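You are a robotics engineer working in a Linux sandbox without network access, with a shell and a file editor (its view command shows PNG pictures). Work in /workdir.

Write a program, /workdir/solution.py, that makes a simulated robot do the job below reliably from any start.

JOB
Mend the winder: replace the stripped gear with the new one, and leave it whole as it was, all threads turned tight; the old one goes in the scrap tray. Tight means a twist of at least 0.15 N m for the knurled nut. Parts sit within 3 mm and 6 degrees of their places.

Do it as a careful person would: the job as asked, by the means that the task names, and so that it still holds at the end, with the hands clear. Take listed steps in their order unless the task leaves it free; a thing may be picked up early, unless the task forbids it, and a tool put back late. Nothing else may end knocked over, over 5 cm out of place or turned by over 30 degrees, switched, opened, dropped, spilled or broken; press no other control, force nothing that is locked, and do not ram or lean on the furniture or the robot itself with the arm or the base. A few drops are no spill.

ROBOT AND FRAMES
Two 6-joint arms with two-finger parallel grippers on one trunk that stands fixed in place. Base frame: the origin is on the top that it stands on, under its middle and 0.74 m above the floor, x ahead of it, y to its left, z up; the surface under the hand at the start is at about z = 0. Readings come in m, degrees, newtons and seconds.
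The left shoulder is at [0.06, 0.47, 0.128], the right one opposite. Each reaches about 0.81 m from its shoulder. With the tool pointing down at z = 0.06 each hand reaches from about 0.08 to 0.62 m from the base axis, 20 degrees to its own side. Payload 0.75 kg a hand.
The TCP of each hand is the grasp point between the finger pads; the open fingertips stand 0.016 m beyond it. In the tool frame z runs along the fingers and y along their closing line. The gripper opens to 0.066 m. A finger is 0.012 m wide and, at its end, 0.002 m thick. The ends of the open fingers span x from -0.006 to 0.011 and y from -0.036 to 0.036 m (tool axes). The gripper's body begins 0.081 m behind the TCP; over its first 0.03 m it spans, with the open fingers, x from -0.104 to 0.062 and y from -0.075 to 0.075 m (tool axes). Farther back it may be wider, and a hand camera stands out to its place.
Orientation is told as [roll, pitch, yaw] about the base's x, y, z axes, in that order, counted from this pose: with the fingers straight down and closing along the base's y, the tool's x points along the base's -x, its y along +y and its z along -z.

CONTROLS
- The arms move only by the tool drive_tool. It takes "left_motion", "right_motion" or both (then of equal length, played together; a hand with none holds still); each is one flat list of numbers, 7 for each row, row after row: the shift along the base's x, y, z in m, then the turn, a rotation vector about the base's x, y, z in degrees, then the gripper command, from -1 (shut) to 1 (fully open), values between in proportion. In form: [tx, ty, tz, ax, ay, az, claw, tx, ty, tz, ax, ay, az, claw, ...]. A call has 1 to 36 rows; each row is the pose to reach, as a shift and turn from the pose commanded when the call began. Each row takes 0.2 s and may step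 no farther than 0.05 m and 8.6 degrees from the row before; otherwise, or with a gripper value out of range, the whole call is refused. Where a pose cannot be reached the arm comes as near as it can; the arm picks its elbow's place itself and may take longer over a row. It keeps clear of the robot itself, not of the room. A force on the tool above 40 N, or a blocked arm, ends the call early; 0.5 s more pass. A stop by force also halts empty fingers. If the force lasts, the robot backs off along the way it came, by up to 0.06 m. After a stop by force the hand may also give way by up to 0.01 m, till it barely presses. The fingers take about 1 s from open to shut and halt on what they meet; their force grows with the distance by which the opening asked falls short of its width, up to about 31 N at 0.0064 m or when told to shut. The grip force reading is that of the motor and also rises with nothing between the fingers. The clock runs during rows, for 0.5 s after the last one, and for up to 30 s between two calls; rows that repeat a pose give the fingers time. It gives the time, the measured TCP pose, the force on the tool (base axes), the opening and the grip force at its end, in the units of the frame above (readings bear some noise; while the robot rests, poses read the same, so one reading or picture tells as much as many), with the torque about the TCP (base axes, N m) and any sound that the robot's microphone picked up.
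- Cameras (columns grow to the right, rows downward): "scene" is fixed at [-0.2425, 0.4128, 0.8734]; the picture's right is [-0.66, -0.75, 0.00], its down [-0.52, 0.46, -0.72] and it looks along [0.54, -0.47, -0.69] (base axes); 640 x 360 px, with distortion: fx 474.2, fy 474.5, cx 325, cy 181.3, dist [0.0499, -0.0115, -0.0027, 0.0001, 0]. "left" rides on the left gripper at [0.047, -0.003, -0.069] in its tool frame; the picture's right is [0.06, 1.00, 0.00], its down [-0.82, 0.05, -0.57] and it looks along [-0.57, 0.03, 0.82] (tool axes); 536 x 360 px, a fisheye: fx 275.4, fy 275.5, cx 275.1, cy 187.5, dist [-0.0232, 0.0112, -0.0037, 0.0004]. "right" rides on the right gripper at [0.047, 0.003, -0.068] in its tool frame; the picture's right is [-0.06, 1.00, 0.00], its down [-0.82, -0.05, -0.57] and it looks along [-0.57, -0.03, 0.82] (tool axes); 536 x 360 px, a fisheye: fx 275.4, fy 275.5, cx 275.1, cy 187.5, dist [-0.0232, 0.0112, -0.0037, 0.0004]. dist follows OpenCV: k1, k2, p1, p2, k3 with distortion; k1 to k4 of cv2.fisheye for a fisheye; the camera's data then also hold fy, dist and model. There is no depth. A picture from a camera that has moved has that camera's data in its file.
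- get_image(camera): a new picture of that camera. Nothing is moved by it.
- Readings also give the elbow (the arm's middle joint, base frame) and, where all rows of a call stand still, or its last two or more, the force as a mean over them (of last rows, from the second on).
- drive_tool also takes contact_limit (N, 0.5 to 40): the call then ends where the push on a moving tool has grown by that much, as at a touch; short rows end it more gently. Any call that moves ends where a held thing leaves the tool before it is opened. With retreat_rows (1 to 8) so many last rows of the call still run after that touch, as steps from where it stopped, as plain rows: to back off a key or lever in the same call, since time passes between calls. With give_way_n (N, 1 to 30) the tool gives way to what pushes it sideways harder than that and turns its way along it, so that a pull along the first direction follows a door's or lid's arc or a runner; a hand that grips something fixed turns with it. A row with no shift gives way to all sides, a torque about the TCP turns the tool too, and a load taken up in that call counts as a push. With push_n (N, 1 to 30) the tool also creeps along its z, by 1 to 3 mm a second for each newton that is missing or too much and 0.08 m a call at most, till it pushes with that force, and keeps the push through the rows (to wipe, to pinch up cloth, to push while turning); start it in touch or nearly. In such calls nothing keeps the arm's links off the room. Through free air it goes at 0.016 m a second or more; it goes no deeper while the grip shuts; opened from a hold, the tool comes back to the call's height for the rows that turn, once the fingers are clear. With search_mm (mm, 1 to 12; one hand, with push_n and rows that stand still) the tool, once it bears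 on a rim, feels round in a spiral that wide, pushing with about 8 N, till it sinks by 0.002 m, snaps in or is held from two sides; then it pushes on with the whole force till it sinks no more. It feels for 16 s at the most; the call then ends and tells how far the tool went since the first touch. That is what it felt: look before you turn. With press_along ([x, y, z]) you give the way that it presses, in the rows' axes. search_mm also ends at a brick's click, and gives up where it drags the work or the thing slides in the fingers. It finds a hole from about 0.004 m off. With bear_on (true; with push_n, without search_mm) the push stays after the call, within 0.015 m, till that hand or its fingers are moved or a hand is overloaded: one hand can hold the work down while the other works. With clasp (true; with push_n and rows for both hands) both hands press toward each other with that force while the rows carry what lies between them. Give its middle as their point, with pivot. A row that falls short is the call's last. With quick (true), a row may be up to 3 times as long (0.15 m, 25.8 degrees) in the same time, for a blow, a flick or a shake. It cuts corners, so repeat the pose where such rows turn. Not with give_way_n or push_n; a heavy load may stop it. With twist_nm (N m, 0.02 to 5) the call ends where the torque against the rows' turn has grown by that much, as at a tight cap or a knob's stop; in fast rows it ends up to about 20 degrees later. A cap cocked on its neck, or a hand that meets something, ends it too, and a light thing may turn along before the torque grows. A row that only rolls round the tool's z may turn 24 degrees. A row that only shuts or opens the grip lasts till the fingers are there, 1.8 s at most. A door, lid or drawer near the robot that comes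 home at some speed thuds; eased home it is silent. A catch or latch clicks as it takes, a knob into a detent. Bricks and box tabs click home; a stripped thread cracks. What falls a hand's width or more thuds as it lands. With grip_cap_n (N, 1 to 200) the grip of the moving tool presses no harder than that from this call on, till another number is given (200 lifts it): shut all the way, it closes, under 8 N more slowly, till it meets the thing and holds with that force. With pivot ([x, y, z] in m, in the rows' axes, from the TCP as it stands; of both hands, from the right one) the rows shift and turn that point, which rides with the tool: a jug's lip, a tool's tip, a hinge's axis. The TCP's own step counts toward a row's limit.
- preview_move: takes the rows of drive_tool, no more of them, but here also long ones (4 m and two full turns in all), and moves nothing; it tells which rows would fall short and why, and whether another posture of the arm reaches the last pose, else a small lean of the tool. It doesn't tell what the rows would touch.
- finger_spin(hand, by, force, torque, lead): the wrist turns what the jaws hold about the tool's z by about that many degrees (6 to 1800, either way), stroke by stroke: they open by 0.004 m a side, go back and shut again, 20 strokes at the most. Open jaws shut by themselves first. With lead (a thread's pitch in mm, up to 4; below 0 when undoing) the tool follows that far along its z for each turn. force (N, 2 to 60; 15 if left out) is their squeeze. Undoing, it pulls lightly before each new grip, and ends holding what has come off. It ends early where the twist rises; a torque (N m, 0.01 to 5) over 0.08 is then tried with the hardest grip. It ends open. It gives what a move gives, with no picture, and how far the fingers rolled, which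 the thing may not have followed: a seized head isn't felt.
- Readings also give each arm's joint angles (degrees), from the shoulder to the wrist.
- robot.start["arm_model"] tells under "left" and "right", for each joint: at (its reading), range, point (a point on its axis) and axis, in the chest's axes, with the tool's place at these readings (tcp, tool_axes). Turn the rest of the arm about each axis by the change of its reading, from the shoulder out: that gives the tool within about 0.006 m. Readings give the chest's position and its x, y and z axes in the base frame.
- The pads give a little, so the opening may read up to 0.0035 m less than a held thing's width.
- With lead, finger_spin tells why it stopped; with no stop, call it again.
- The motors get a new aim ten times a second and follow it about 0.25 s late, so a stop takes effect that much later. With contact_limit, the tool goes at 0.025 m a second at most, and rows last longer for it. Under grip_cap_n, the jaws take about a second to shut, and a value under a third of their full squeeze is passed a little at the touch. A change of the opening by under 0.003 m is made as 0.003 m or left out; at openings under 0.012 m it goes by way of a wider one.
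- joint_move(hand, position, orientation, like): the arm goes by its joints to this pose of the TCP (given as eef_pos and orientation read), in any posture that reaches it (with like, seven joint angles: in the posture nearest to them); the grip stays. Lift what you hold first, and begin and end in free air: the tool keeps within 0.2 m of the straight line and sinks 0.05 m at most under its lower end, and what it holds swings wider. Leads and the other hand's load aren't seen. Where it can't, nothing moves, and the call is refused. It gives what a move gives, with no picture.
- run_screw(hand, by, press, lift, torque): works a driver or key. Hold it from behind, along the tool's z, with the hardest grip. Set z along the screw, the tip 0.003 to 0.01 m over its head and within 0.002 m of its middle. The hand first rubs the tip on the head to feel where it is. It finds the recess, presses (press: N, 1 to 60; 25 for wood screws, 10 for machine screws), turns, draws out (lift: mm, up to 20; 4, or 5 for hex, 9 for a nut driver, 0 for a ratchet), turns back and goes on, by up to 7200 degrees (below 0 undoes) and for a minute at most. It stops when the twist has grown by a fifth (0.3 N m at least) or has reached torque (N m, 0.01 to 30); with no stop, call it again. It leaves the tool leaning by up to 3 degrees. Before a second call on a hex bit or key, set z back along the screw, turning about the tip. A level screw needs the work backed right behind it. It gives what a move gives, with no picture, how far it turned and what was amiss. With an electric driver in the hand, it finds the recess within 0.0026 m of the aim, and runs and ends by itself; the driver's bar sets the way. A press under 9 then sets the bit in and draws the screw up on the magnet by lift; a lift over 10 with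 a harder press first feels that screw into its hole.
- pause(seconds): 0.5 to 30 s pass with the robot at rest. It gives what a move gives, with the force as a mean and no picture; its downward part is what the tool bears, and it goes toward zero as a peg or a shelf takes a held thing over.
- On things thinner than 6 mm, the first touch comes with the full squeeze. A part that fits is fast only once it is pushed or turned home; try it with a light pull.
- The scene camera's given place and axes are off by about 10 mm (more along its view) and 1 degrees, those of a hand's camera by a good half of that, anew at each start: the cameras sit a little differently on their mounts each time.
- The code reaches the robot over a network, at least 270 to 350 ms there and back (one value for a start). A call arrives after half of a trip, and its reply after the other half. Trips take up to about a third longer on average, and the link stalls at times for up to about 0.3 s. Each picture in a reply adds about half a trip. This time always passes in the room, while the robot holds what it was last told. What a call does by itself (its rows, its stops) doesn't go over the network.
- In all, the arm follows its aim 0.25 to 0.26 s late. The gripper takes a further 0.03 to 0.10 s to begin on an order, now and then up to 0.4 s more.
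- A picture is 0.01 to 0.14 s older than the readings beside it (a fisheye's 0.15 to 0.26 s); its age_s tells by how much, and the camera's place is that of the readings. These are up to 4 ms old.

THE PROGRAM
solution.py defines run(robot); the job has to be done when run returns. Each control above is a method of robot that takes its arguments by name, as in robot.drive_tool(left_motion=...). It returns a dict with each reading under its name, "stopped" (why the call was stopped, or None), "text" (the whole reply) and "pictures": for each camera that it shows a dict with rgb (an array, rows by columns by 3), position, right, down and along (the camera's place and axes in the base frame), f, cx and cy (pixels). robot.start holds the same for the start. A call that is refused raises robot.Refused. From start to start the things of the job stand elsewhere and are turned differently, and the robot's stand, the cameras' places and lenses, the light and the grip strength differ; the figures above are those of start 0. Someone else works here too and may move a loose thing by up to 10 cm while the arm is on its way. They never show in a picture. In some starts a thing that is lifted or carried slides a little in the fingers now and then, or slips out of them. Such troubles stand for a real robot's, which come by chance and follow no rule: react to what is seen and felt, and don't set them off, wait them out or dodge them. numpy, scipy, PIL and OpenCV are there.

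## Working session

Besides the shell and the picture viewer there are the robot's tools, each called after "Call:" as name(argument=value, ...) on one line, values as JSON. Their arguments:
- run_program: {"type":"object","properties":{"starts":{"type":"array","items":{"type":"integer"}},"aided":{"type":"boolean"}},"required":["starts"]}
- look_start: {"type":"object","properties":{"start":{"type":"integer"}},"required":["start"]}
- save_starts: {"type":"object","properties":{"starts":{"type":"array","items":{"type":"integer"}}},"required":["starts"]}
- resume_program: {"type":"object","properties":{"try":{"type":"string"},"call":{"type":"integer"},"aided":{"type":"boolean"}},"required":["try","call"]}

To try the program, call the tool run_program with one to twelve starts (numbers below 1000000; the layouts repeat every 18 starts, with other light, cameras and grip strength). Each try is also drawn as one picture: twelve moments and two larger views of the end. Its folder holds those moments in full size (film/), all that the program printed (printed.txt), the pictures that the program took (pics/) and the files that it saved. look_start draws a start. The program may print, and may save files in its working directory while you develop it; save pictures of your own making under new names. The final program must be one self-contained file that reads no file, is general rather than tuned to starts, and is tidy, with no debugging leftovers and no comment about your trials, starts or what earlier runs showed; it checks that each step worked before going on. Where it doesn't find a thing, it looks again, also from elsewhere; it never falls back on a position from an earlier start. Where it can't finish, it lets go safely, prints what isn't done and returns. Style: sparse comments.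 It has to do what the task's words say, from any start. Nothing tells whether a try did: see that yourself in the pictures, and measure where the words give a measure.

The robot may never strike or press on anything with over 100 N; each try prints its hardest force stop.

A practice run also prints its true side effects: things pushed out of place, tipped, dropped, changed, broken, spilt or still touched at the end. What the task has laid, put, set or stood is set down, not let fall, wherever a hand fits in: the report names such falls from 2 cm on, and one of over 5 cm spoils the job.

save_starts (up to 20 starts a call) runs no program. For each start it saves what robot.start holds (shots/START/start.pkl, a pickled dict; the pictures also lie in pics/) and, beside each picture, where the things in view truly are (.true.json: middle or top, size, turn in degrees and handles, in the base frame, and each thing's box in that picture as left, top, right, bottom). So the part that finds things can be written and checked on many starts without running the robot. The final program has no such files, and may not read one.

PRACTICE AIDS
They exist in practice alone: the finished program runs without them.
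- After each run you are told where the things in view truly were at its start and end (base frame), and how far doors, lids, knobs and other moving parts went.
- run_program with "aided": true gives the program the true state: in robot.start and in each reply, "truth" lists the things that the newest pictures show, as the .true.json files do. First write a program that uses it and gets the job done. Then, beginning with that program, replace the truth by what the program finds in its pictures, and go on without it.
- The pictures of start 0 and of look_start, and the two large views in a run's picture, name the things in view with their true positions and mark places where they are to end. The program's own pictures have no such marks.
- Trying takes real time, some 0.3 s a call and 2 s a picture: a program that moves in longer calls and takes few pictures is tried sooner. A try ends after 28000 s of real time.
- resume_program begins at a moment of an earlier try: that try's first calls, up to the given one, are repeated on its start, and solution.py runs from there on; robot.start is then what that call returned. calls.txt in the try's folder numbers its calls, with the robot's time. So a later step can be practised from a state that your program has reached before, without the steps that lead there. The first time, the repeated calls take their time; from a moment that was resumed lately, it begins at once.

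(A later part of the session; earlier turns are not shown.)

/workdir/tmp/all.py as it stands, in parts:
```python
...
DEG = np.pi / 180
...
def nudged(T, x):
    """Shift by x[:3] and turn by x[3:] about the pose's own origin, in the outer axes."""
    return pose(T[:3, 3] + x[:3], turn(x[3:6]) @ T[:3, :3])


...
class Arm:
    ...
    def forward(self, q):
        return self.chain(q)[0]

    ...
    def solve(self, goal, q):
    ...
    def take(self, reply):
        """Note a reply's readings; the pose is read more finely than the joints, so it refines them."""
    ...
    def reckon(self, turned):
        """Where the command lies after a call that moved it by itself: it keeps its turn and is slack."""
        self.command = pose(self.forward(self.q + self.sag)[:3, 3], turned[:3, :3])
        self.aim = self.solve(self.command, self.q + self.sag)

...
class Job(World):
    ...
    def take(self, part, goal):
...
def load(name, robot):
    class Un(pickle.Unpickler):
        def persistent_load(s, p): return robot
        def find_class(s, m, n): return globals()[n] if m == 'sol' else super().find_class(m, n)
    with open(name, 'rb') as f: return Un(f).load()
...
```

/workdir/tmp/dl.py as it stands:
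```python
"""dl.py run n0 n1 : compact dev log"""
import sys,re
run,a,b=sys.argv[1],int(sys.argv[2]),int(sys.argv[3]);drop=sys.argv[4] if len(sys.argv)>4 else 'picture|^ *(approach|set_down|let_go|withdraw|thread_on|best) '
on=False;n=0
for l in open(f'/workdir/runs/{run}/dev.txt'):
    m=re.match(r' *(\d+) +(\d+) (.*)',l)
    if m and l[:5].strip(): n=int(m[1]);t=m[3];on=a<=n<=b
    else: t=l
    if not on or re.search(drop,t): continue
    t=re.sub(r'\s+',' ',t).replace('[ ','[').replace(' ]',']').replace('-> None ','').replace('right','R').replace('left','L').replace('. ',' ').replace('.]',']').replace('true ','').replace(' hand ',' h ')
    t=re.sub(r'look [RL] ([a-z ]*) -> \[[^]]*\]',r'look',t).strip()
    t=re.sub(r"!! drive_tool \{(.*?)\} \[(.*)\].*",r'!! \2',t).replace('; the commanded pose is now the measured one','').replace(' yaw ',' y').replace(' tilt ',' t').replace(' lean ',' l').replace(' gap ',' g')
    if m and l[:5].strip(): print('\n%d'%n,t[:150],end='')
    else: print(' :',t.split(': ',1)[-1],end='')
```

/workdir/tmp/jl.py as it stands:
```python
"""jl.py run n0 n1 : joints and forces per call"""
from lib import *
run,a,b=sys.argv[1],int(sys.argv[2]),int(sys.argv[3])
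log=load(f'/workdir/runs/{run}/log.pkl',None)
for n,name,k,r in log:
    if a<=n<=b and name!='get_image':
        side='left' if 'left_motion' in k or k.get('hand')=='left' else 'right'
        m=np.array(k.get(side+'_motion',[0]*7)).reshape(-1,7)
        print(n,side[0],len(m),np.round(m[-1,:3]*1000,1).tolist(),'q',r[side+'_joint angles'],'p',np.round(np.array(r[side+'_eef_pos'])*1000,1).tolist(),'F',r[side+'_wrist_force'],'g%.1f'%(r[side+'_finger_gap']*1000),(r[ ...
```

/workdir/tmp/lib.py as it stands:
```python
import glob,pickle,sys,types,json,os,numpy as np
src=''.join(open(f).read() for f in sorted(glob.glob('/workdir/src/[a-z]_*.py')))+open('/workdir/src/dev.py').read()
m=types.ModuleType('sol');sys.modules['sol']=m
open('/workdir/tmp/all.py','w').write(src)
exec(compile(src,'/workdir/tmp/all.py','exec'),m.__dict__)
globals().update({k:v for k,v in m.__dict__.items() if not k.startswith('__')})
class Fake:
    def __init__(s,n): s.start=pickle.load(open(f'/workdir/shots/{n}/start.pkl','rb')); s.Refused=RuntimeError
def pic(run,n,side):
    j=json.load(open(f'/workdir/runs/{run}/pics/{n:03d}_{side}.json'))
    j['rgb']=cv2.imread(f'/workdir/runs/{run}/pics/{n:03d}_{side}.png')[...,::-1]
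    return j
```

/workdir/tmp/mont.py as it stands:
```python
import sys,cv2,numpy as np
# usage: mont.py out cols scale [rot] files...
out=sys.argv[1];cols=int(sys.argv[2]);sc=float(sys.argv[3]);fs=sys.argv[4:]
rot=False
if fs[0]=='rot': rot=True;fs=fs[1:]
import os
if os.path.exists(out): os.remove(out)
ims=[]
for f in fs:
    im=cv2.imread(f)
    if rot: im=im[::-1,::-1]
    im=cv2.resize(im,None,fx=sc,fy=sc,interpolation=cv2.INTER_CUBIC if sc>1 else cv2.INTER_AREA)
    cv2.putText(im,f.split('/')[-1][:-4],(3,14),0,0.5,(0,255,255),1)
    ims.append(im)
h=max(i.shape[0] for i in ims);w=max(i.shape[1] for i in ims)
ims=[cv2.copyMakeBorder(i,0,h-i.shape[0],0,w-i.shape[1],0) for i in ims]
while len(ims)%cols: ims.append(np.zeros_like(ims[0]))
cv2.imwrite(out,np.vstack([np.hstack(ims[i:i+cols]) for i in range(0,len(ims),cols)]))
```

```bash
cd /workdir; grep "=====" runs/014_start28/dev.txt; python tmp/dl.py 014_start28 50 125 | cut -c1-210
```

```text
   0     0  ===== 0 look over the table
  10    18  ===== 1 take off the cone
  28    52  ===== 2 take off the crank
  47    83  ===== 3 take off the cone nut

50 look winder 0.90 cone nut 0.89 : [76.9 -33.1 56] y0 t0 | err [0.1 0.1 -0.1] y0.0 t0.0
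52 look winder 0.81 cone nut 0.77 : [76.9 -33.1 56] y0 t0 | err [0.1 0.1 -0.1] y0.0 t0.0
55 settle [154.5 -127.6 68]/-85 -> False miss [-0.3 1.4 -2.4]
55 undo R cone nut
57 look winder 0.82 cone nut 0.73 : [76.9 -33.1 57] y-44 t0 | err [0.3 0.2 -0.3] y44.0 t0.0
59 settle [154.5 -127.9 68.5]/-86 -> False miss [0.2 -0.6 -0.8]
59 risen R cone nut -> 0.0008491
61 look winder 0.84 cone nut 0.75 : [76.9 -33.1 58] y-87 t0 | err [0.5 0.3 -0.4] y87.0 t0.0
63 settle [154.3 -127.8 69]/-86 -> False miss [-0.1 0.5 2.2]
63 risen R cone nut -> 0.001686
65 look winder 0.81 cone nut 0.77 : [76.9 -33.1 59] y-133 t0 | err [0.5 0.2 -0.4] y133.0 t0.0
67 settle [154.3 -127.5 69.6]/-86 -> False miss [-0.5 2.1 -0.3]
67 risen R cone nut -> 0.002652
69 look winder 0.83 cone nut 0.77 : [77.2 -33.3 60] y-174 t0 | err [0.3 0.6 -0.6] y174.0 t0.0
69 settle [153.9 -130.3 70]/-87 -> True miss [-0.4 0.9 -1.1]
69 risen R cone nut -> 0.003506
71 look winder 0.84 cone nut 0.82 : [77.2 -33.3 60] y140 t0 | err [0.3 0.6 0.2] y-140.0 t0.0
71 settle [153.9 -130.4 70]/-86 -> True miss [-0.6 -0.5 -1.8]
71 risen R cone nut -> 0.004303
73 look winder 0.85 cone nut 0.80 : [77.2 -33.3 61] y101 t0 | err [0.3 0.6 0] y-101.0 t0.0
75 settle [153.8 -130.4 70]/-87 -> False miss [1.7 0.7 0.7]
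75 risen R cone nut -> 0.005148
77 look winder 0.03 cone nut 0.00 cover 0.06 : [79.1 -32.2 63] y50 t21 | err [-1.6 -0.5 -2] y-50.0 t0.0
77 search R winder 0.12
77 look winder 0.06 cover 0.12 : abs err [-13.6 -22.3] y47.5 [231 -72] -95
77 -> False abs err [-34.2 13.5] y-2.7 [231 -72] -95
79 settle [153.8 -130.4 70]/-85 -> False miss [2.6 2.6 3.8]
79 risen R cone nut -> 0.005148
80 !! 'stopped in row 6 (R hand): the held thing L the tool'
80 RAISED in undo stopped in row 6 (R hand): the held thing L the tool
80 RAISED in take stopped in row 6 (R hand): the held thing L the tool
80 recover cone nut
80 take cone nut None
82 travel R [154.1 -131 101.9]/-85 0.0424 h [153.9 -130.6 99.3]/-86 l0.4 j7 158 Fz 0.6 g42.0
83 look winder 0.07 cone nut 0.02 cover 0.00 : [-104.1 33.3 56] y0 t0 | err [181.6 -66 5] y0.0 t0.0
83 search R winder 0.12
83 look winder 0.88 : abs err [-26.4 9.2] y1.2 [228 -74] -96
83 -> True abs err [-26.4 9.2] y1.2 [228 -74] -96
83 look winder 0.89 : [-104.1 33.3 56] y0 t0 | err [181.6 -66 5] y0.0 t0.0
85 look winder 0.80 : [-104.1 33.3 56] y0 t0 | err [181.6 -66 5] y0.0 t0.0
88 settle [163 -140 73.1]/-82 -> False miss [-0.7 -1 -2.9]
88 undo R cone nut
89 !! 'stopped in row 6 (R hand): the held thing L the tool'
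89 RAISED in undo stopped in row 6 (R hand): the held thing L the tool
89 RAISED in take stopped in row 6 (R hand): the held thing L the tool
89 recover cone nut
89 take cone nut None
91 travel R [163 -140 101.9]/-87 0.0424 h [163.1 -138.3 101.9]/-87 l0.8 j7 157 Fz 1.1 g42.0
92 look winder 0.75 cover 0.64 : [-105 33.2 56] y0 t0 | err [182.6 -65.9 5] y0.0 t0.0
94 look winder 0.75 : [-105 33.2 56] y0 t0 | err [182.6 -65.9 5] y0.0 t0.0
94 settle [163.9 -141 73.1]/-87 -> True miss [0.2 -0.4 -1.7]
94 undo R cone nut
96 look winder 0.81 : [-105 33.2 56] y0 t0 | err [182.6 -65.9 5] y0.0 t0.0
97 settle [163.9 -140.6 70]/-88 -> True miss [-0.3 1.2 0.7]
97 risen R cone nut -> 0.005148
99 look winder 0.86 : [-105 33.2 56] y0 t0 | err [182.6 -65.9 5] y0.0 t0.0
100 settle [164.7 -141.2 70]/-88 -> True miss [-0.3 0.2 1.3]
100 risen R cone nut -> 0.005148
102 look winder 0.87 : [-105 33.2 56] y0 t0 | err [182.6 -65.9 5] y0.0 t0.0
102 settle [164.9 -141.7 70]/-88 -> True miss [-0.5 -0.9 1]
102 risen R cone nut -> 0.005148
104 look winder 0.85 : [-105 33.2 56] y0 t0 | err [182.6 -65.9 5] y0.0 t0.0
104 settle [165.3 -141.8 70]/-88 -> True miss [0.7 0.3 1.7]
104 risen R cone nut -> 0.005148
106 look winder 0.86 : [-105 33.2 56] y0 t0 | err [182.6 -65.9 5] y0.0 t0.0
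106 settle [165.5 -142.1 70]/-88 -> True miss [0.7 0 1.9]
106 risen R cone nut -> 0.005148
108 look winder 0.86 : [-105 33.2 56] y0 t0 | err [182.6 -65.9 5] y0.0 t0.0
110 settle [165.4 -142.2 70]/-88 -> True miss [0.4 0.7 -0.5]
110 risen R cone nut -> 0.005148
112 look winder 0.88 : [-105 33.2 56] y1 t0 | err [182.6 -65.9 5] y-1.0 t0.0
112 settle [164.7 -145.1 70]/-89 -> True miss [-0.7 0.7 -1.2]
112 risen R cone nut -> 0.005148
114 look winder 0.87 : [-104.9 32.2 56] y1 t0 | err [182.5 -64.9 5] y-1.0 t0.0
114 settle [164.8 -146.3 70]/-88 -> True miss [-0.2 0 -1.5]
114 risen R cone nut -> 0.005148
116 look winder 0.88 : [-104.4 34 56] y0 t0 | err [181.9 -66.8 5] y0.0 t0.0
118 settle [165.1 -146.7 70]/-89 -> True miss [-0.2 1.3 1.7]
118 risen R cone nut -> 0.005148
120 look winder 0.84 : [-104.4 34 56] y0 t0 | err [181.9 -66.8 5] y0.0 t0.0
122 settle [163.5 -149.2 70]/-89 -> False miss [0.7 2.3 -0.3]
122 risen R cone nut -> 0.005148
124 look winder 0.83 : [-105.3 33 56] y0 t0 | err [182.8 -65.7 5] y0.0 t0.0
```

```bash
cd /workdir; grep -l finger_spin runs/*/calls.txt; for r in runs/01[0-2]* runs/00*; do grep -H finger_spin $r/calls.txt | cut -c1-200 | head -6; done; for r in 014_start18 014_start19 014_start25 014_start26; do echo $r; grep -A1 "look .* nut" runs/$r/dev.txt | grep -o "nut: true \[[^]]*\] yaw [-0-9]* tilt [0-9]*" | sed 's/nut: true//; s/yaw//; s/tilt/t/' | awk '{printf "%s|", $(NF-3)" "$(NF-2)" "$NF}' | cut -c1-520; echo; done
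```

```text
runs/009_start10/calls.txt
runs/010_start10/calls.txt
runs/014_start19/calls.txt
runs/014_start26/calls.txt
runs/010_start10/calls.txt:63 127.0 s finger_spin
runs/009_start10/calls.txt:63 127.0 s finger_spin
014_start18
] 0 0|] 0 0|] -42 0|] -82 0|] -128 0|] -167 0|] 148 0|] 107 0|] 67 0|] 24 0|] 25 0|] 25 0|] -165 2|] -164 0|] 0 0|] 0 0|] -40 0|] -84 0|] -152 0|] 159 0|] 116 0|] 70 0|] 30 0|] -16 0|] -19 0|] -19 1|] 65 1|] 64 0|

014_start19
] 0 0|] 0 0|] -38 0|] -81 0|] -120 0|] -160 0|] 152 0|] 110 0|] 61 0|] 22 0|] 22 0|] 22 0|] 129 1|] 128 0|] 0 0|] 0 0|] -42 0|] -83 0|] -127 0|] -173 0|] -173 0|] 86 0|] 86 0|] 42 0|] 2 0|] -39 0|] -39 0|] -39 0|] 109 1|] 109 0|] 107 0|] 107 0|] 107 0|] 107 0|] 107 0|] 107 0|] 103 1|] 104 1|] 102 4|] 102 4|] 102 3|] 102 0|] 102 0|] 144 0|] -176 0|] -132 0|] -94 0|] -51 0|] -8 0|] 60 0|] 120 0|] 120 0|] 120 0|] 120 0|] 171 0|] 171 0|] 170 0|] 170 0|] -135 0|] -94 0|] -53 0|] -13 0|] 30 0|] 69 0|] 142 0|] 137 0|

014_start25
] 0 0|] 0 0|] -48 0|] -84 0|] -127 0|] -171 0|] 148 0|] 101 0|] 60 0|] 11 0|] 11 0|] 11 0|] -162 0|] -162 0|] -162 0|] -162 0|] -163 0|] -162 1|] -162 0|] 0 0|] 0 0|] -85 0|] -127 0|] 178 0|] 131 0|] 96 0|] 55 0|] 10 0|] -31 0|] -32 0|] -31 0|] 95 1|] 95 0|

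014_start26
] 0 0|] 0 0|] -36 0|] -81 0|] -123 0|] -164 0|] 150 0|] 107 0|] 60 0|] 21 0|] 21 0|] 21 0|] 98 1|] 96 0|] 0 0|] 0 0|] -42 0|] -89 0|] -135 0|] -178 0|] 140 0|] 93 0|] 51 0|] 7 0|] 6 0|] 6 0|] 124 2|] 124 0|] 124 0|] 124 0|] 125 0|] 126 0|] 165 1|] 165 1|] 165 0|] 165 0|] -164 0|] -164 0|] 123 0|] 123 0|] 123 0|] 123 0|] 123 0|] 123 0|] 84 0|] -62 0|] -141 0|] 149 0|] -68 0|] 143 0|] -5 90|] -39 180|] -39 180|] -39 180|] -39 180|] -40 180|] -41 180|] -42 180|] -43 180|] -43 180|] -44 180|] -44 180|] -44 180|] -44 18
grep: runs/002_start1/calls.txt: No such file or directory
```

```bash
cd /workdir; PYTHONPATH=$PYTHONPATH:tmp python tmp/jl.py 014_start28 66 80;  PYTHONPATH=$PYTHONPATH:tmp python tmp/mont.py tmp/a.png 3 0.5 runs/014_start28/s0073.jpg runs/014_start28/s0077.jpg runs/014_start28/s0083.jpg
```

```text
66 r 5 [-0.3, 1.3, 8.1] q [73.5, 7.2, 0.0, 113.1, -2.5, 56.4, 159.0] p [171.2, -119.8, 67.8] F [1.5, 1.2, 0.1] g37.2 
67 r 5 [1.3, -3.9, -0.2] q [73.4, 6.8, 0.0, 113.6, -3.2, 56.8, 159.4] p [172.4, -124.7, 67.7] F [0.8, 3.0, -0.3] g37.2 
68 r 32 [0.0, 0.0, -0.0] q [73.5, 6.4, 0.0, 114.0, -3.3, 56.9, 159.9] p [172.0, -126.9, 69.0] F [0.6, -0.1, -0.3] g36.7 
70 r 32 [0.0, 0.0, -0.0] q [73.5, 6.4, 0.0, 113.8, -3.3, 56.9, 159.4] p [172.2, -125.6, 69.5] F [0.6, 1.0, -0.8] g36.7 
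72 r 32 [0.0, 0.0, -0.0] q [73.4, 6.3, 0.0, 113.8, -3.1, 56.8, 159.3] p [172.7, -125.1, 70.0] F [0.2, 1.2, 0.4] g37.2 
74 r 5 [-2.0, -0.8, -5.0] q [73.4, 6.3, 0.0, 113.6, -2.9, 56.7, 159.6] p [172.3, -123.7, 70.4] F [0.5, 0.7, 1.6] g37.2 
75 r 5 [-0.9, -3.3, -2.8] q [73.4, 6.7, 0.0, 114.0, -2.6, 57.0, 159.0] p [170.1, -126.8, 66.9] F [0.5, 0.7, 1.6] g37.2 
76 r 32 [0.0, 0.0, -0.0] q [75.9, 6.7, 0.0, 113.9, -1.5, 56.3, 159.3] p [153.0, -118.5, 67.3] F [-6.3, 7.9, 7.0] g36.0 
78 r 5 [2.6, 2.4, 8.2] q [72.7, 5.8, 0.0, 114.3, -2.7, 55.7, 156.7] p [175.7, -124.8, 70.8] F [0.9, 2.8, 1.7] g37.0 
79 r 5 [-6.5, -2.6, -10.2] q [73.6, 6.7, 0.0, 114.6, -2.8, 56.5, 157.8] p [169.1, -128.6, 63.8] F [1.9, 1.0, 1.3] g37.0 
80 r 32 [0.0, 0.0, -0.0] q [73.8, 6.9, 0.0, 114.4, -2.8, 57.0, 62.8] p [167.8, -129.1, 63.3] F [-0.7, 0.0, 1.7] g0.0 stopped in row 6 (right hand): the held 
```

View /workdir/tmp/a.png

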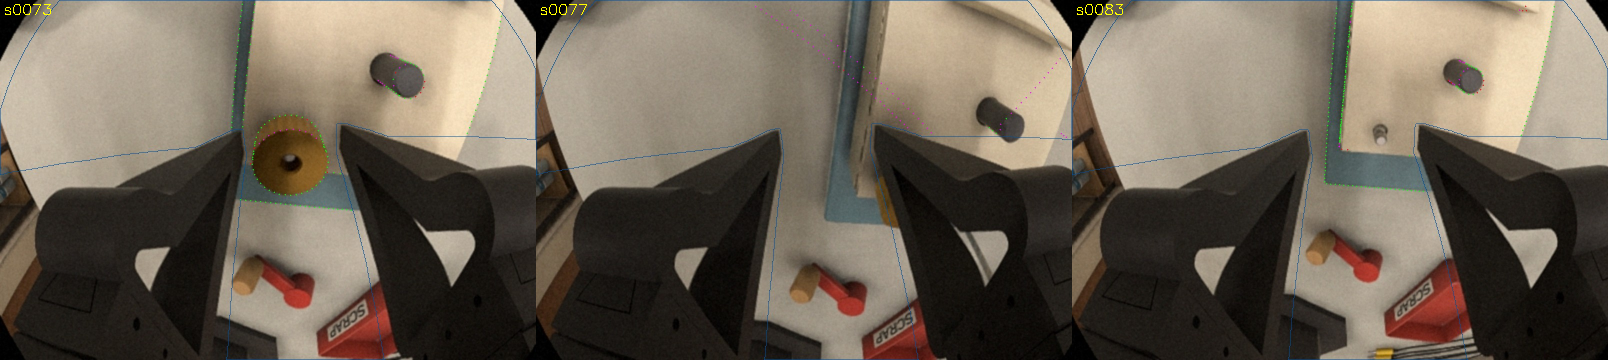

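```bash
cd /workdir; sed -n '58,70p' runs/010_start10/calls.txt; grep -n -i -A3 "spin" runs/010_start10/dev.txt 2>/dev/null | cut -c1-400 | head -30; ls runs/010_start10 | head -30 | tr '\n' ' '; grep -i "spin\|rolled" runs/010_start10/printed.txt | cut -c1-600 | head
```

```text
58 85.0 s drive_tool
59 86.0 s drive_tool
60 86.3 s get_image
61 88.1 s drive_tool
62 88.4 s get_image
63 127.0 s finger_spin
64 127.3 s get_image
65 128.6 s drive_tool
66 129.6 s drive_tool
67 130.6 s drive_tool
68 131.7 s drive_tool
69 132.1 s get_image
70 133.4 s drive_tool
c069.pkl c076.pkl c079.pkl c088.pkl c097.pkl c102.pkl c104.pkl calls.txt end.pkl film film.png log.pkl pics printed.txt s069.jpg s076.jpg s079.jpg s088.jpg s097.jpg s102.jpg s104.jpg solution.py 
```

```bash
cd /workdir; python - <<'E'
import sys,pickle
sys.path.insert(0,'tmp')
from lib import *
for run in ['009_start10','010_start10','014_start19','014_start26']:
    try: log=load(f'/workdir/runs/{run}/log.pkl',None)
    except Exception as e: print(run,e); continue
    for i,e in enumerate(log):
        if 'finger_spin' in e[:2]:
            k,r=e[-2],e[-1]; p=log[i-1][-1]
            s=k['hand']
            print(run,e[0],k,'dt %.0f'%(r['clock']-p['clock']),[l for l in r['text'].split('\n') if not l.startswith(('left','right','chest','clock','taken'))],'j7',p[s+'_joint angles'][6],r[s+'_joint angles'][6],np.round((np.array(r[s+'_eef_pos'])-p[s+'_eef_pos'])*1000,1))
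E
grep "=====" runs/014_start26/dev.txt | tr '\n' ';'; python tmp/dl.py 014_start26 268 296 | cut -c1-200
```

```text
   0     0  ===== 0 look over the table;  10    19  ===== 1 take off the cone;  29    56  ===== 2 take off the crank;  48    91  ===== 3 take off the cone nut;  84   195  ===== 4 take off the crank nut; 130   316  ===== 5 take off the cover; 150   348  ===== 6 lay the old gear in the scrap tray; 173   387  ===== 7 fit the new gear; 221   465  ===== 8 fit the cover; 262   531  ===== 9 fit the crank nut;
270 settle [469.4 -144.8 19]/38 -> False miss [1 1.3 1]
271 jaws 0 h [467.4 -145.2 17.5]/39 l0.5 j7 2 Fz 2.7 g24.1
272 look crank nut 0.88 : [137 286.5 7] y125 t0 | err [-3.4 4.1 -0.3] y-6.9 t0.5
274 look crank nut 0.77 : [135.5 288.9 28] y126 t0 | err [-3 3.4 -0.4] y-7.6 t0.5
274 put_on R crank nut
275 travel R [166.7 34.5 92.8]/78 h [162.2 35.8 92.3]/79 l0.2 j7 2 Fz 0.3 g24.1
276 look winder 0.93 crank nut 0.89 : [-104.9 30.4 80] y165 t1 | err [-1.2 -0.6 3.2] y-6.8 t0.4
278 look winder 0.98 crank nut 0.88 : [-105.2 33.5 67] y165 t1 | err [-1 -0 3.3] y-6.9 t0.5
278 settle [166.7 35.7 82.2]/78 -> True miss [-0.5 -0.2 1.1]
279 lower R [166.7 35.7 73.7]/78 0.07574 -> True h [167 35.1 75.4]/78 l0.6 j7 3 Fz 4.9 g24.1
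280 lower R [166.7 35.7 71.7]/78 0.06474 5 3 -> False h [167 35.1 75.4]/78 l0.6 j7 3 Fz 9.3 g24.1
282 look winder 1.00 crank nut 0.90 : [-104.2 33.3 62] y165 t0 | err [-1.1 0.2 2.8] y-7.7 t0.3
283 jaws 0.037 h [168.3 35 76.3]/78 l0.9 j7 3 Fz -0.8 g37.4
283 tighten R crank nut
285 look winder 0.88 crank nut 0.78 : [-104.2 33.3 62] y165 t0 | err [-1.2 0.1 1.8] y-165.0 t0.0
287 settle [166.4 34.6 70]/-120 -> False miss [0.6 1.8 1.1]
287 risen R crank nut -> 0.007914
289 jaws 0.037 h [167 30.9 66.4]/-79 l1.3 j7 160 Fz 1.2 g36.7
291 look winder 0.48 crank nut 0.65 cover 0.66 : [-105.2 32.2 61] y-164 t0 | err [-0.2 1.1 2.8] y164.0 t0.0
291 search R winder 0.12
291 look winder 0.53 : abs err [-7.3 13.6] y179.8 [150 -84] -74
291 -> True abs err [-7.3 13.6] y179.8 [150 -84] -74
291 look winder 0.60 : [-105.2 32.2 61] y-164 t0 | err [-0.2 1.1 2.8] y164.0 t0.0
293 settle [140 -181.1 70]/-122 -> False miss [2.8 -6.1 -4.1]
293 risen R crank nut -> 0.007914
294 !! 'stopped in row 6 (R hand): the torque grew by the amount asked'
295 jaws 0.037 h [129.6 -178.2 71]/-160 l1.0 j7 -122 Fz 0.1 g36.7
296 !! finger_spin {'hand': 'R', 'by': 720, 'force': 20, 'torque': 0.24, 'lead': 1} ['fingers rolled: 0.0', 'strokes: 2', 'stopped: the twist at the wrist
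296 spin -> clock: 602.0 : [0.305, 0.4571, 0.2901] : [2.7, -2.0, -0.2] : [-0.7, -0.2, -0.1] : [-0.17, -0.08, -0.16] : [-0.01, 0.0, 0.03] : 0.0655 : 0.1 : [5.4, -21.5, 0.0, 99.9, -3.0, 99.9, 4.7] : [0.Traceback (most recent call last):
  File "<stdin>", line 11, in <module>
KeyError: 'clock'
```

```bash
cd /workdir; grep "=====" runs/014_start25/dev.txt | tr '\n' ';' | sed 's/  */ /g'; grep -n '!!' runs/014_start25/dev.txt | cut -c1-220; python tmp/dl.py 014_start25 222 240 | cut -c1-200; tail -22 runs/014_start25/printed.txt | cut -c1-300
```

```text
 0 0 ===== 0 look over the table; 10 18 ===== 1 take off the cone; 30 55 ===== 2 take off the crank; 49 88 ===== 3 take off the cone nut; 109 229 ===== 4 take off the crank nut; 153 347 ===== 5 take off the cover; 170 373 ===== 6 lay the old gear in the scrap tray; 194 413 ===== 7 fit the new gear; 248 499 ===== 8 fit the cover;63:  21    41    !! drive_tool {} ['heard: pop'] 
98:  40    72    !! drive_tool {} ['heard: pop'] 
179:  90   203        !! drive_tool {} ['stopped in row 28 (right hand): the held thing left the tool; the commanded pose is now the measured one'] stopped in row 28 (right hand): the held thing left the tool; the comman
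501: 262   526        !! drive_tool {} ['stopped in row 10 (right hand): the held thing left the tool; the commanded pose is now the measured one'] stopped in row 10 (right hand): the held thing left the tool; the comman
606: 290   574      !! drive_tool {} ['stops so far: 1, the hardest at 40 N', 'stopped in row 1 (right hand): the force on the tool passed its limit at 40 N (the readings are from after the stop); the commanded pose is n
612: 291   575        !! drive_tool {} ['stops so far: 1, the hardest at 40 N'] 
613: 292   577        !! drive_tool {} ['stops so far: 1, the hardest at 40 N'] 
623: 294   580      !! drive_tool {} ['stops so far: 1, the hardest at 40 N'] 
632: 296   583        !! drive_tool {} ['stops so far: 1, the hardest at 40 N'] 
633: 297   585        !! drive_tool {} ['stops so far: 1, the hardest at 40 N'] 
634: 298   586        !! drive_tool {} ['stops so far: 2, the hardest at 41 N', 'stopped in row 5 (right hand): the force on the tool passed its limit at 41 N (the readings are from after the stop); the commanded pose is
641: 299   588        !! drive_tool {} ['stops so far: 2, the hardest at 41 N'] 
651: 301   591      !! drive_tool {} ['stops so far: 2, the hardest at 41 N'] 
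660: 303   594        !! drive_tool {} ['stops so far: 2, the hardest at 41 N'] 
661: 304   596        !! drive_tool {} ['stops so far: 2, the hardest at 41 N'] 
662: 305   598        !! drive_tool {} ['stops so far: 2, the hardest at 41 N'] 
664: 306   599      !! drive_tool {} ['stops so far: 2, the hardest at 41 N'] 
666: 307   601      !! drive_tool {} ['stops so far: 2, the hardest at 41 N'] 

222 teeth 22 clear 0.087 shift [-0.4 -0.2] turn -1.3
222 look winder 0.68 : [0.4 -0.9 53] y-2 t2 | err [0.8 -0.1 2] y-0.6 t0.7
222 settle [353.1 -93.9 70.6]/-70 -> False miss [0.3 -2.2 2]
223 settle [353.1 -93.9 70.6]/-70 -> True miss [-0.1 0.6 0.5]
224 teeth 22 clear 0.084 shift [-0.4 -0.6] turn -0.7
224 look winder 0.70 new gear 0.58 : [2.8 1.2 54] y-1 t1 | err [2.3 0.3 1] y-1.4 t2.4
224 settle [352.2 -91.3 72.2]/-69 -> False miss [-0.2 2.2 2]
227 settle [352.2 -91.3 72.2]/-69 -> False miss [-0.4 0.8 -0.6]
228 lower L [352.2 -91.3 63.7]/-69 0.06573 -> True h [351.9 -93 64.7]/-69 l23.0 j7 7 Fz 1.4 g16.5
230 teeth 22 clear 0.085 shift [1 0.8] turn 2.7
230 look winder 0.75 : [2.2 -0.1 45] y1 t2 | err [1.5 1.3 -0.4] y0.9 t0.2
230 settle [351.2 -91.6 57.2]/-72 -> False miss [-0.8 1.1 -2.6]
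233 settle [351.2 -91.6 57.2]/-72 -> False miss [-0.6 1.1 0.2]
234 teeth 22 clear 0.078 shift [0.2 0.2] turn 0.4
234 look winder 0.89 : [2.2 -0.1 42] y-3 t2 | err [1.1 1.4 -1.5] y2.1 t0.3
234 settle [350.8 -91.5 57.2]/-72 -> False miss [-1.1 0.8 1.6]
237 settle [350.8 -91.5 57.2]/-72 -> False miss [0.2 -1 0.8]
238 teeth 22 clear 0.078 shift [-0.4 -0.2] turn -1.0
238 look winder 0.81 : [3.5 -0.7 43] y-3 t1 | err [0.2 1.4 -1.6] y0.9 t0.3
238 settle [350.8 -90.9 57.2]/-71 -> False miss [-0.3 0.9 0.6]
cone nut: stopped in row 28 (right hand): the held thing left the tool; the commanded pose is now the measured one
new gear: the fingers missed the new gear
cover: stopped in row 10 (right hand): the held thing left the tool; the commanded pose is now the measured one
cover: stopped in row 1 (right hand): the force on the tool passed its limit at 40 N (the readings are from after the stop); the commanded pose is now the measured one
cover: stopped in row 5 (right hand): the force on the tool passed its limit at 41 N (the readings are from after the stop); the commanded pose is now the measured one
cover: the fingers missed the cover
Stopped: the cover could not be moved. Not done: fit the cover; fit the crank nut; fit the cone nut; fit the crank; fit the cone; clear the hands.
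```

View /workdir/runs/014_start25/film.png

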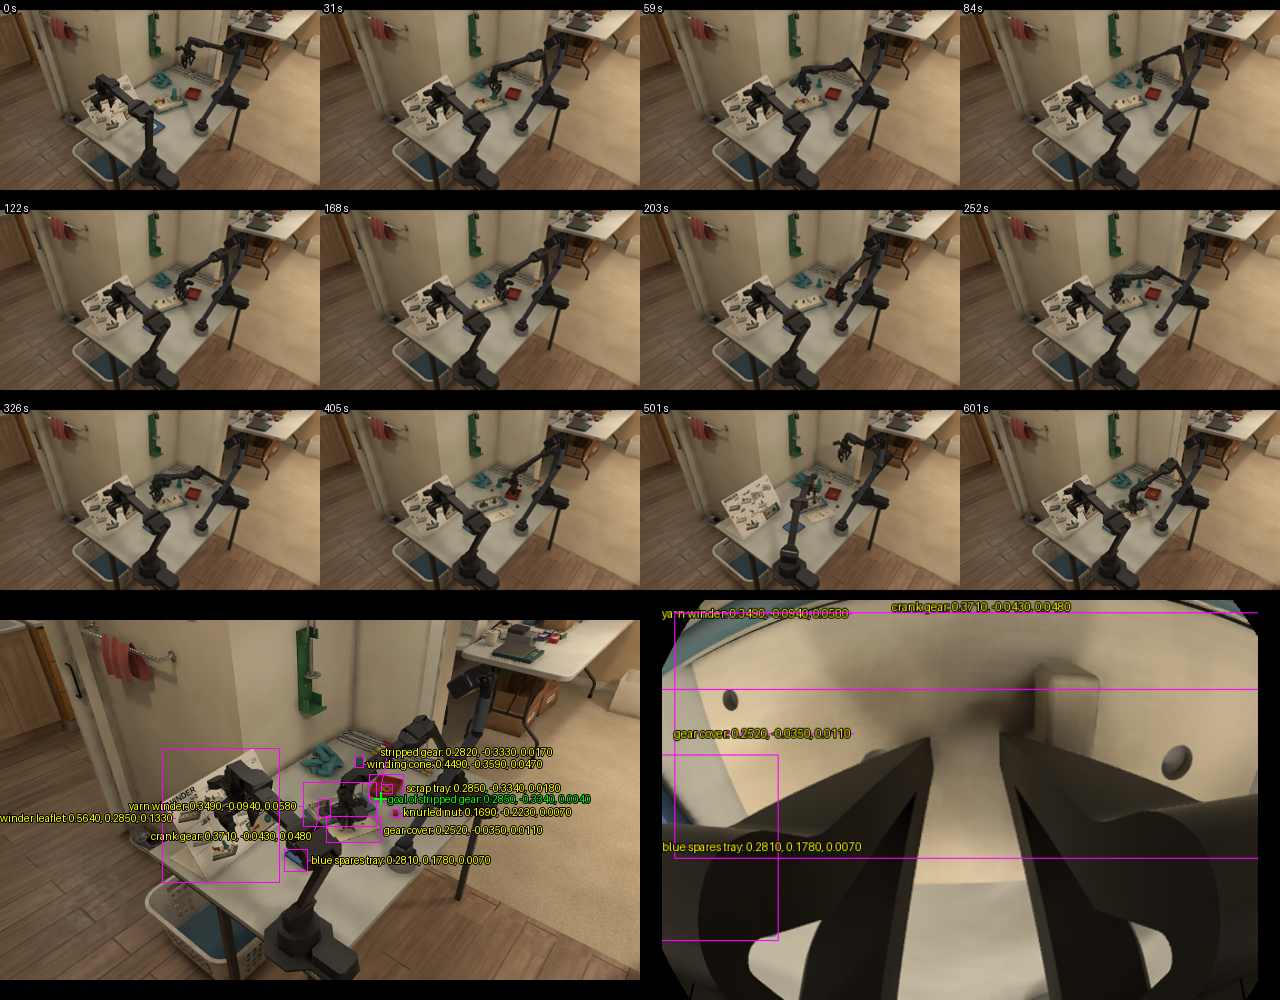

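```bash
cd /workdir; python tmp/dl.py 014_start25 84 100 | cut -c1-170; python tmp/dl.py 014_start25 256 289 | cut -c1-170 | grep -v "^[0-9]* \(RAISED\|search\|recover\)"; PYTHONPATH=$PYTHONPATH:tmp python tmp/jl.py 014_start25 88 90 | cut -c1-200;  PYTHONPATH=$PYTHONPATH:tmp python tmp/jl.py 014_start25 260 262| cut -c1-200
```

```text
85 settle [293.1 -149.4 70]/-104 -> True miss [0.9 -0.3 1.2]
85 risen R cone nut -> 0.006368
86 jaws 0 h [293.2 -150.3 69]/-104 l0.3 j7 159 Fz -0.3 g24.8
87 look winder 0.74 cone nut 0.71 : [77.2 -33.5 62] y11 t0 | err [0.1 1.3 0] y-11.1 t0.1
89 look winder 0.88 cone nut 0.73 : [77.2 -33.5 76] y11 t0 | err [0.4 0.8 0.6] y-10.9 t0.3
89 park R cone nut
89 choose_spot R cover -> [215 -55 0]/-112
89 choose_spot R cone nut [] -> [170 -235 0]/-112
90 !! 'stopped in row 28 (R hand): the held thing L the tool'
90 RAISED in travel stopped in row 28 (R hand): the held thing L the tool
90 RAISED in set_down stopped in row 28 (R hand): the held thing L the tool
90 RAISED in park stopped in row 28 (R hand): the held thing L the tool
90 recover cone nut
90 take cone nut None
90 find cone nut
92 travel R [162.4 -253 220]/65 0.066 h [162 -255.1 220.5]/65 l0.2 j7 1 Fz -0.8 g66.0
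93 look R -> [crank nut,cover,winder] winder 0.90 : abs err [1.4 4.9] y0.1 [351 -94] -112
93 search R cone nut 0.2
93 look winder 0.91 cone nut 0.93 : [197.2 -114.4 7] y-162 t0 | err [0.8 -0.2 -0.1] y-86.1 t0.0
93 -> True [197.2 -114.4 7] y-162 t0 | err [0.8 -0.2 -0.1] y-86.1 t0.0
94 travel R [172.4 -230 47.8]/65 0.0424 h [171.9 -227.9 46.1]/65 l0.4 j7 1 Fz 0.6 g42.0
95 look cone nut 0.78 : [197.2 -114.4 7] y-162 t0 | err [0.8 0.8 -0] y-86.1 t0.1
97 look winder 0.64 cone nut 0.72 : [197.2 -114.4 7] y-162 t0 | err [-0.6 0.9 -0.1] y-86.1 t0.2
97 settle [173.8 -229.1 19]/65 -> True miss [0.2 0.3 0.2]
98 jaws 0 h [174.3 -229.1 17.8]/65 l0.2 j7 1 Fz 2.2 g24.4
99 look cone nut 0.72 : [197.2 -114.4 7] y-162 t0 | err [-0.7 1.5 -0.4] y-86.1 t0.4

257 settle [212.3 -63.3 24.3]/-21 -> False miss [-0.7 -1.2 -2.5]
258 jaws 0 h [212.3 -63.6 27.4]/-21 l0.5 j7 92 Fz -0.5 g11.2
259 look cover 0.84 : [18.7 -138.7 11] y1 t0 | err [0.3 -2.2 0.1] y0.2 t0.6
261 look winder 0.70 cover 0.81 : [20.5 -137.9 30] y0 t1 | err [-0.1 -3.2 0.1] y0.9 t1.0
261 put_on R cover
262 !! 'stopped in row 10 (R hand): the held thing L the tool'
262 take cover [359 -76.9 44]/-112
262 find cover
263 travel R [323.9 -93.9 220]/55 0.066 h [323.7 -95.3 219.5]/55 l0.9 j7 2 Fz -1.3 g66.0
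264 look R -> [] winder 0.47 : abs err [5.3 3.2] y0.7 [348 -94] -113
264 look cover 0.55 : [-3.2 -94.8 34] y0 t28 | err [-23.9 4.6 -23.5] y-179.8 t0.0
264 -> True [-3.2 -94.8 34] y0 t28 | err [-23.9 4.6 -23.5] y-179.8 t0.0
265 travel R [283.9 -22.3 55]/158 0.0292 h [285.1 -21 53.6]/158 l0.8 j7 -93 Fz 3.6 g29.3
266 look winder 0.09 cover 0.40 : [-3.2 -94.8 34] y0 t28 | err [-23.9 4.6 -23.5] y-179.8 t0.0
266 look winder 0.10 cover 0.39 : [-3.2 -94.8 34] y0 t28 | err [6.6 14.4 -23.5] y-165.2 t0.0
266 -> True [-3.2 -94.8 34] y0 t28 | err [6.6 14.4 -23.5] y-165.2 t0.0
267 travel R [278.9 -53.6 55]/172 0.0292 h [275.5 -46.3 74]/173 l2.2 j7 -108 Fz 22.3 g29.4
268 look winder 0.24 cover 0.29 : [-6.1 -98.2 33] y0 t26 | err [9.5 17.8 -22.5] y-165.2 t0.0
268 look winder 0.17 cover 0.26 : [-6.1 -98.2 33] y0 t26 | err [-27.8 -0.4 -22.5] y-177.7 t0.0
268 -> True [-6.1 -98.2 33] y0 t26 | err [-27.8 -0.4 -22.5] y-177.7 t0.0
269 travel R [278.4 -12.6 55]/160 0.0292 h [283.1 -20.1 37]/160 l2.0 j7 -94 Fz 5.6 g28.6
270 look winder 0.38 cover 0.24 : [-17.3 -105.1 21] y0 t11 | err [-16.7 6.6 -10.5] y-177.7 t0.0
270 look winder 0.38 cover 0.34 : [-17.3 -105.1 21] y0 t11 | err [11.2 9.9 -10.5] y-170.2 t0.0
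270 -> True [-17.3 -105.1 21] y0 t11 | err [11.2 9.9 -10.5] y-170.2 t0.0
271 travel R [269.7 -39.3 55]/167 0.0292 h [268.4 -39.5 53.8]/168 l0.2 j7 -102 Fz 3.4 g29.3
272 look winder 0.31 cover 0.10 : [-17.3 -105.1 20] y0 t11 | err [11.2 9.9 -9.5] y-170.2 t0.0
272 look winder 0.17 cover 0.29 : [-17.3 -105.1 20] y0 t11 | err [-14.4 1.9 -9.5] y179.8 t0.0
272 -> True [-17.3 -105.1 20] y0 t11 | err [-14.4 1.9 -9.5] y179.8 t0.0
273 travel R [273.7 -13 55]/157 0.0292 h [273.6 -12.9 51.7]/157 l0.4 j7 -91 Fz 0.7 g29.0
274 look winder 0.86 : [-16 -105.6 20] y0 t11 | err [-15.9 2.5 -9.5] y179.7 t0.0
274 look winder 0.87 : [-16 -105.6 20] y0 t11 | err [-7.9 2.9 -9.5] y179.7 t0.0
274 -> True [-16 -105.6 20] y0 t11 | err [-7.9 2.9 -9.5] y179.7 t0.0
276 look winder 0.75 : [-16 -105.6 20] y0 t11 | err [-7.9 2.9 -9.5] y179.7 t0.0
276 look winder 0.86 : [-16 -105.6 20] y0 t11 | err [-15.5 2.3 -9.5] y179.7 t0.0
276 -> True [-16 -105.6 20] y0 t11 | err [-15.5 2.3 -9.5] y179.7 t0.0
278 travel R [273.4 -13.3 55]/157 0.0292 h [274.5 -14.1 53.2]/157 l0.3 j7 -91 Fz 1.1 g29.0
279 look winder 0.89 : [-15.1 -105.3 20] y0 t11 | err [-16.4 1.9 -9.5] y179.7 t0.0
279 look winder 0.89 : [-15.1 -105.3 20] y0 t11 | err [-8.4 2.3 -9.5] y179.7 t0.0
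279 -> True [-15.1 -105.3 20] y0 t11 | err [-8.4 2.3 -9.5] y179.7 t0.0
281 look winder 0.81 : [-15.1 -105.3 20] y0 t11 | err [-8.5 2.3 -9.5] y179.7 t0.0
281 look winder 0.88 : [-15.1 -105.3 20] y0 t11 | err [-16.1 1.8 -9.5] y179.7 t0.0
281 -> True [-15.1 -105.3 20] y0 t11 | err [-16.1 1.8 -9.5] y179.7 t0.0
283 travel R [273.1 -13.6 55]/157 0.0292 h [274.2 -14.2 52.3]/157 l0.3 j7 -91 Fz 0.6 g29.0
284 look winder 0.90 : [-13.8 -105.8 20] y0 t11 | err [-17.3 2.3 -9.5] y179.7 t0.0
284 look winder 0.92 : [-13.8 -105.8 20] y0 t11 | err [-9.3 2.7 -9.5] y179.7 t0.0
284 -> True [-13.8 -105.8 20] y0 t11 | err [-9.3 2.7 -9.5] y179.7 t0.0
286 look winder 0.85 : [-13.8 -105.8 20] y0 t11 | err [-9.3 2.7 -9.5] y179.7 t0.0
286 look winder 0.88 : [-13.8 -105.8 20] y0 t11 | err [-12.3 4 -9.5] y-177.8 t0.0
286 -> True [-13.8 -105.8 20] y0 t11 | err [-12.3 4 -9.5] y-177.8 t0.0
289 settle [272.5 -18.6 24]/160 -> False miss [0.5 -4.5 -8.9]
88 r 4 [2.0, 2.4, 18.4] q [53.1, 12.3, 0.0, 102.3, 0.0, 67.2, 158.3] p [292.9, -159.5, 83.9] F [0.5, -1.0, -1.5] g24.8 
90 r 28 [-125.3, -86.9, -67.5] q [64.6, -4.3, 0.0, 136.4, -1.2, 49.9, 1.7] p [171.5, -243.0, 31.3] F [0.1, 0.5, 1.6] g0.0 stopped in row 28 (right hand): the held
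260 r 5 [-0.8, -2.2, 21.9] q [69.0, 21.7, 0.0, 95.7, -0.3, 64.7, 92.3] p [213.6, -73.3, 47.2] F [-0.2, 0.7, -3.1] g11.2 
262 r 14 [138.8, -29.9, 56.6] q [54.2, 22.9, 0.0, 71.1, -0.4, 88.0, 78.5] p [332.5, -94.5, 160.8] F [-0.8, -1.8, -1.0] g0.0 stopped in row 10 (right hand): the held
```

```bash
cd /workdir; cat tmp/lib.py; cat > tmp/sid.py <<'E'
"""replay logs: aim per row, q at the end of each call"""
from lib import *
import pickle
out=[]
for run in ['014_start18','014_start19','014_start25','014_start26','014_start28']:
    log=load(f'/workdir/runs/{run}/log.pkl',None)
    w=load(f'/workdir/runs/{run}/step00.pkl',None)
    for side in('left','right'):
        a=getattr(w,side); seq=[]; seg=0
        for n,name,k,r in log:
            if name=='drive_tool' and side+'_motion' in k:
                m=np.array(k[side+'_motion']).reshape(-1,7); aims=[]; q0=a.q.copy(); aim0=a.aim.copy()
                for row in m:
                    T=nudged(a.command,np.r_[row[:3],row[3:6]*DEG]); 
                    a.aim=a.solve(T,a.aim); aims.append(a.aim)
                a.command=T; a.take(r)
                if r['stopped']: a.reckon(a.forward(a.q+a.sag)); seg+=1; continue
                seq.append(dict(run=run,side=side,n=n,seg=seg,aim0=aim0,aims=np.array(aims),q0=q0,q=a.q.copy(),F=np.array(r[side+'_wrist_force']),gap=a.gap,grip=m[-1,6],clock=r['clock']))
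            elif name=='finger_spin' and k['hand']==side:
                a.take(r); a.reckon(a.forward(a.q+a.sag)); seg+=1
        out+=seq
pickle.dump(out,open('tmp/sid.pkl','wb')); print(len(out))
E
PYTHONPATH=$PYTHONPATH:tmp python tmp/sid.py; python - <<'E'
import pickle,numpy as np
np.set_printoptions(precision=2,suppress=True,linewidth=200)
D=pickle.load(open('/workdir/tmp/sid.pkl','rb'));DEG=np.pi/180
for d in D:
    if d['run']=='014_start28' and d['side']=='right' and 48<=d['n']<=75:
        print(d['n'],len(d['aims']),'daim',((d['aims'][-1]-d['aim0'])/DEG)[:5],'dq',((d['q']-d['q0'])/DEG)[:5],'aim-q',((d['aims'][-1]-d['q'])/DEG), 'back',((d['aims'][0]-d['aim0'])/DEG)[:3])
E
```

```text
import glob,pickle,sys,types,json,os,numpy as np
src=''.join(open(f).read() for f in sorted(glob.glob('/workdir/src/[a-z]_*.py')))+open('/workdir/src/dev.py').read()
m=types.ModuleType('sol');sys.modules['sol']=m
open('/workdir/tmp/all.py','w').write(src)
exec(compile(src,'/workdir/tmp/all.py','exec'),m.__dict__)
globals().update({k:v for k,v in m.__dict__.items() if not k.startswith('__')})
class Fake:
    def __init__(s,n): s.start=pickle.load(open(f'/workdir/shots/{n}/start.pkl','rb')); s.Refused=RuntimeError
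def pic(run,n,side):
    j=json.load(open(f'/workdir/runs/{run}/pics/{n:03d}_{side}.json'))
    j['rgb']=cv2.imread(f'/workdir/runs/{run}/pics/{n:03d}_{side}.png')[...,::-1]
    return j
1034
48 24 daim [ -0.18  12.13 -25.49  12.62   7.88] dq [ -0.44  11.32 -25.44  13.05   8.18] aim-q [ 0.18 -0.32 -0.96 -0.14  0.01  0.96] back [-0.25  1.49 -0.78]
49 13 daim [ -0.     9.74   0.11   4.57 -10.97] dq [ -0.02   9.27  -0.32   4.48 -10.94] aim-q [ 0.2   0.15 -0.53 -0.06 -0.02  0.56] back [ 0.    0.71 -0.77]
51 5 daim [ 0.41  2.34  3.04 -0.43 -6.12] dq [ 0.3   2.51  2.89 -0.4  -6.22] aim-q [ 0.31 -0.02 -0.38 -0.09  0.08  0.62] back [0.41 0.4  0.97]
53 5 daim [-0.    0.   -0.    0.61  0.55] dq [0.06 0.15 0.1  0.42 0.25] aim-q [ 0.25 -0.16 -0.48  0.1   0.39  0.1 ] back [ 0. -0. -0.]
54 5 daim [-0.    0.   -0.   -0.45 -0.47] dq [ 0.02 -0.    0.13 -0.01 -0.36] aim-q [ 0.23 -0.16 -0.61 -0.35  0.28  0.98] back [0. 0. 0.]
55 5 daim [-0.   -1.22 -0.86 -0.23  0.62] dq [-0.01 -0.57 -0.21 -0.42  0.85] aim-q [ 0.24 -0.81 -1.26 -0.16  0.05  0.76] back [0.   0.59 0.67]
56 32 daim [ 0. -0.  0. -0. -0.] dq [ 0.32  0.01 -0.36 -0.11 -0.23] aim-q [-0.08 -0.82 -0.9  -0.04  0.28  0.89] back [ 0.  0. -0.]
58 5 daim [ 0.05  1.49  0.85 -0.48 -0.23] dq [-0.01  0.93  0.14 -0.39 -0.08] aim-q [-0.02 -0.25 -0.19 -0.13  0.13  0.25] back [ 0.05 -0.44 -0.81]
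59 5 daim [ 0.   -1.45 -1.16  0.    0.61] dq [ 0.01 -0.43 -0.23  0.13  0.54] aim-q [-0.04 -1.27 -1.12 -0.26  0.19  0.44] back [-0.    0.45  0.45]
60 32 daim [ 0. -0.  0. -0. -0.] dq [ 0.06 -0.26 -0.28 -0.19  0.05] aim-q [-0.09 -1.01 -0.84 -0.07  0.14  0.7 ] back [ 0.  0. -0.]
62 5 daim [ 0.06  1.22  0.92 -0.    0.15] dq [-0.01  0.21  0.45  0.1   0.16] aim-q [-0.02  0.   -0.36 -0.17  0.12  0.19] back [ 0.06 -0.71 -0.73]
63 5 daim [ 0.   -0.   -0.   -0.07 -0.56] dq [-0.03  0.33  0.03 -0.11 -0.32] aim-q [ 0.01 -0.33 -0.4  -0.13 -0.12  0.09] back [-0. -0. -0.]
64 32 daim [ 0. -0.  0. -0. -0.] dq [ 0.11  0.15  0.   -0.07 -0.15] aim-q [-0.1  -0.48 -0.4  -0.06  0.03  0.39] back [ 0. -0.  0.]
66 5 daim [-0.32 -1.47  0.26  0.91 -0.42] dq [-0.2  -0.43 -0.33  0.88 -0.14] aim-q [-0.22 -1.51  0.19 -0.03 -0.25 -0.1 ] back [ 0.86 -0.   -1.32]
67 5 daim [-0.    0.   -0.   -0.79  1.  ] dq [-0.06 -0.38  0.54 -0.74  0.43] aim-q [-0.16 -1.14 -0.35 -0.08  0.31  0.25] back [ 0. -0.  0.]
68 32 daim [ 0. -0.  0. -0. -0.] dq [-0.   -0.48  0.37 -0.07  0.13] aim-q [-0.16 -0.66 -0.72 -0.01  0.18  0.03] back [ 0. -0.  0.]
70 32 daim [-0.  0. -0.  0.  0.] dq [ 0.03  0.05 -0.18 -0.01 -0.08] aim-q [-0.19 -0.71 -0.54 -0.    0.26  0.57] back [ 0.  0. -0.]
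72 32 daim [ 0. -0.  0. -0. -0.] dq [-0.14 -0.05 -0.04  0.18 -0.1 ] aim-q [-0.05 -0.66 -0.5  -0.19  0.36  0.69] back [ 0.  0. -0.]
74 5 daim [ 0.    0.51  0.36  0.57 -0.39] dq [ 0.02  0.05 -0.15  0.22 -0.11] aim-q [-0.08 -0.19  0.01  0.17  0.07 -0.06] back [-0.   -1.31 -1.2 ]
75 5 daim [-0.    0.25  0.24 -0.    0.49] dq [0.08 0.29 0.34 0.26 0.34] aim-q [-0.15 -0.23 -0.09 -0.09  0.22 -0.09] back [ 0.   -1.61 -1.35]
```

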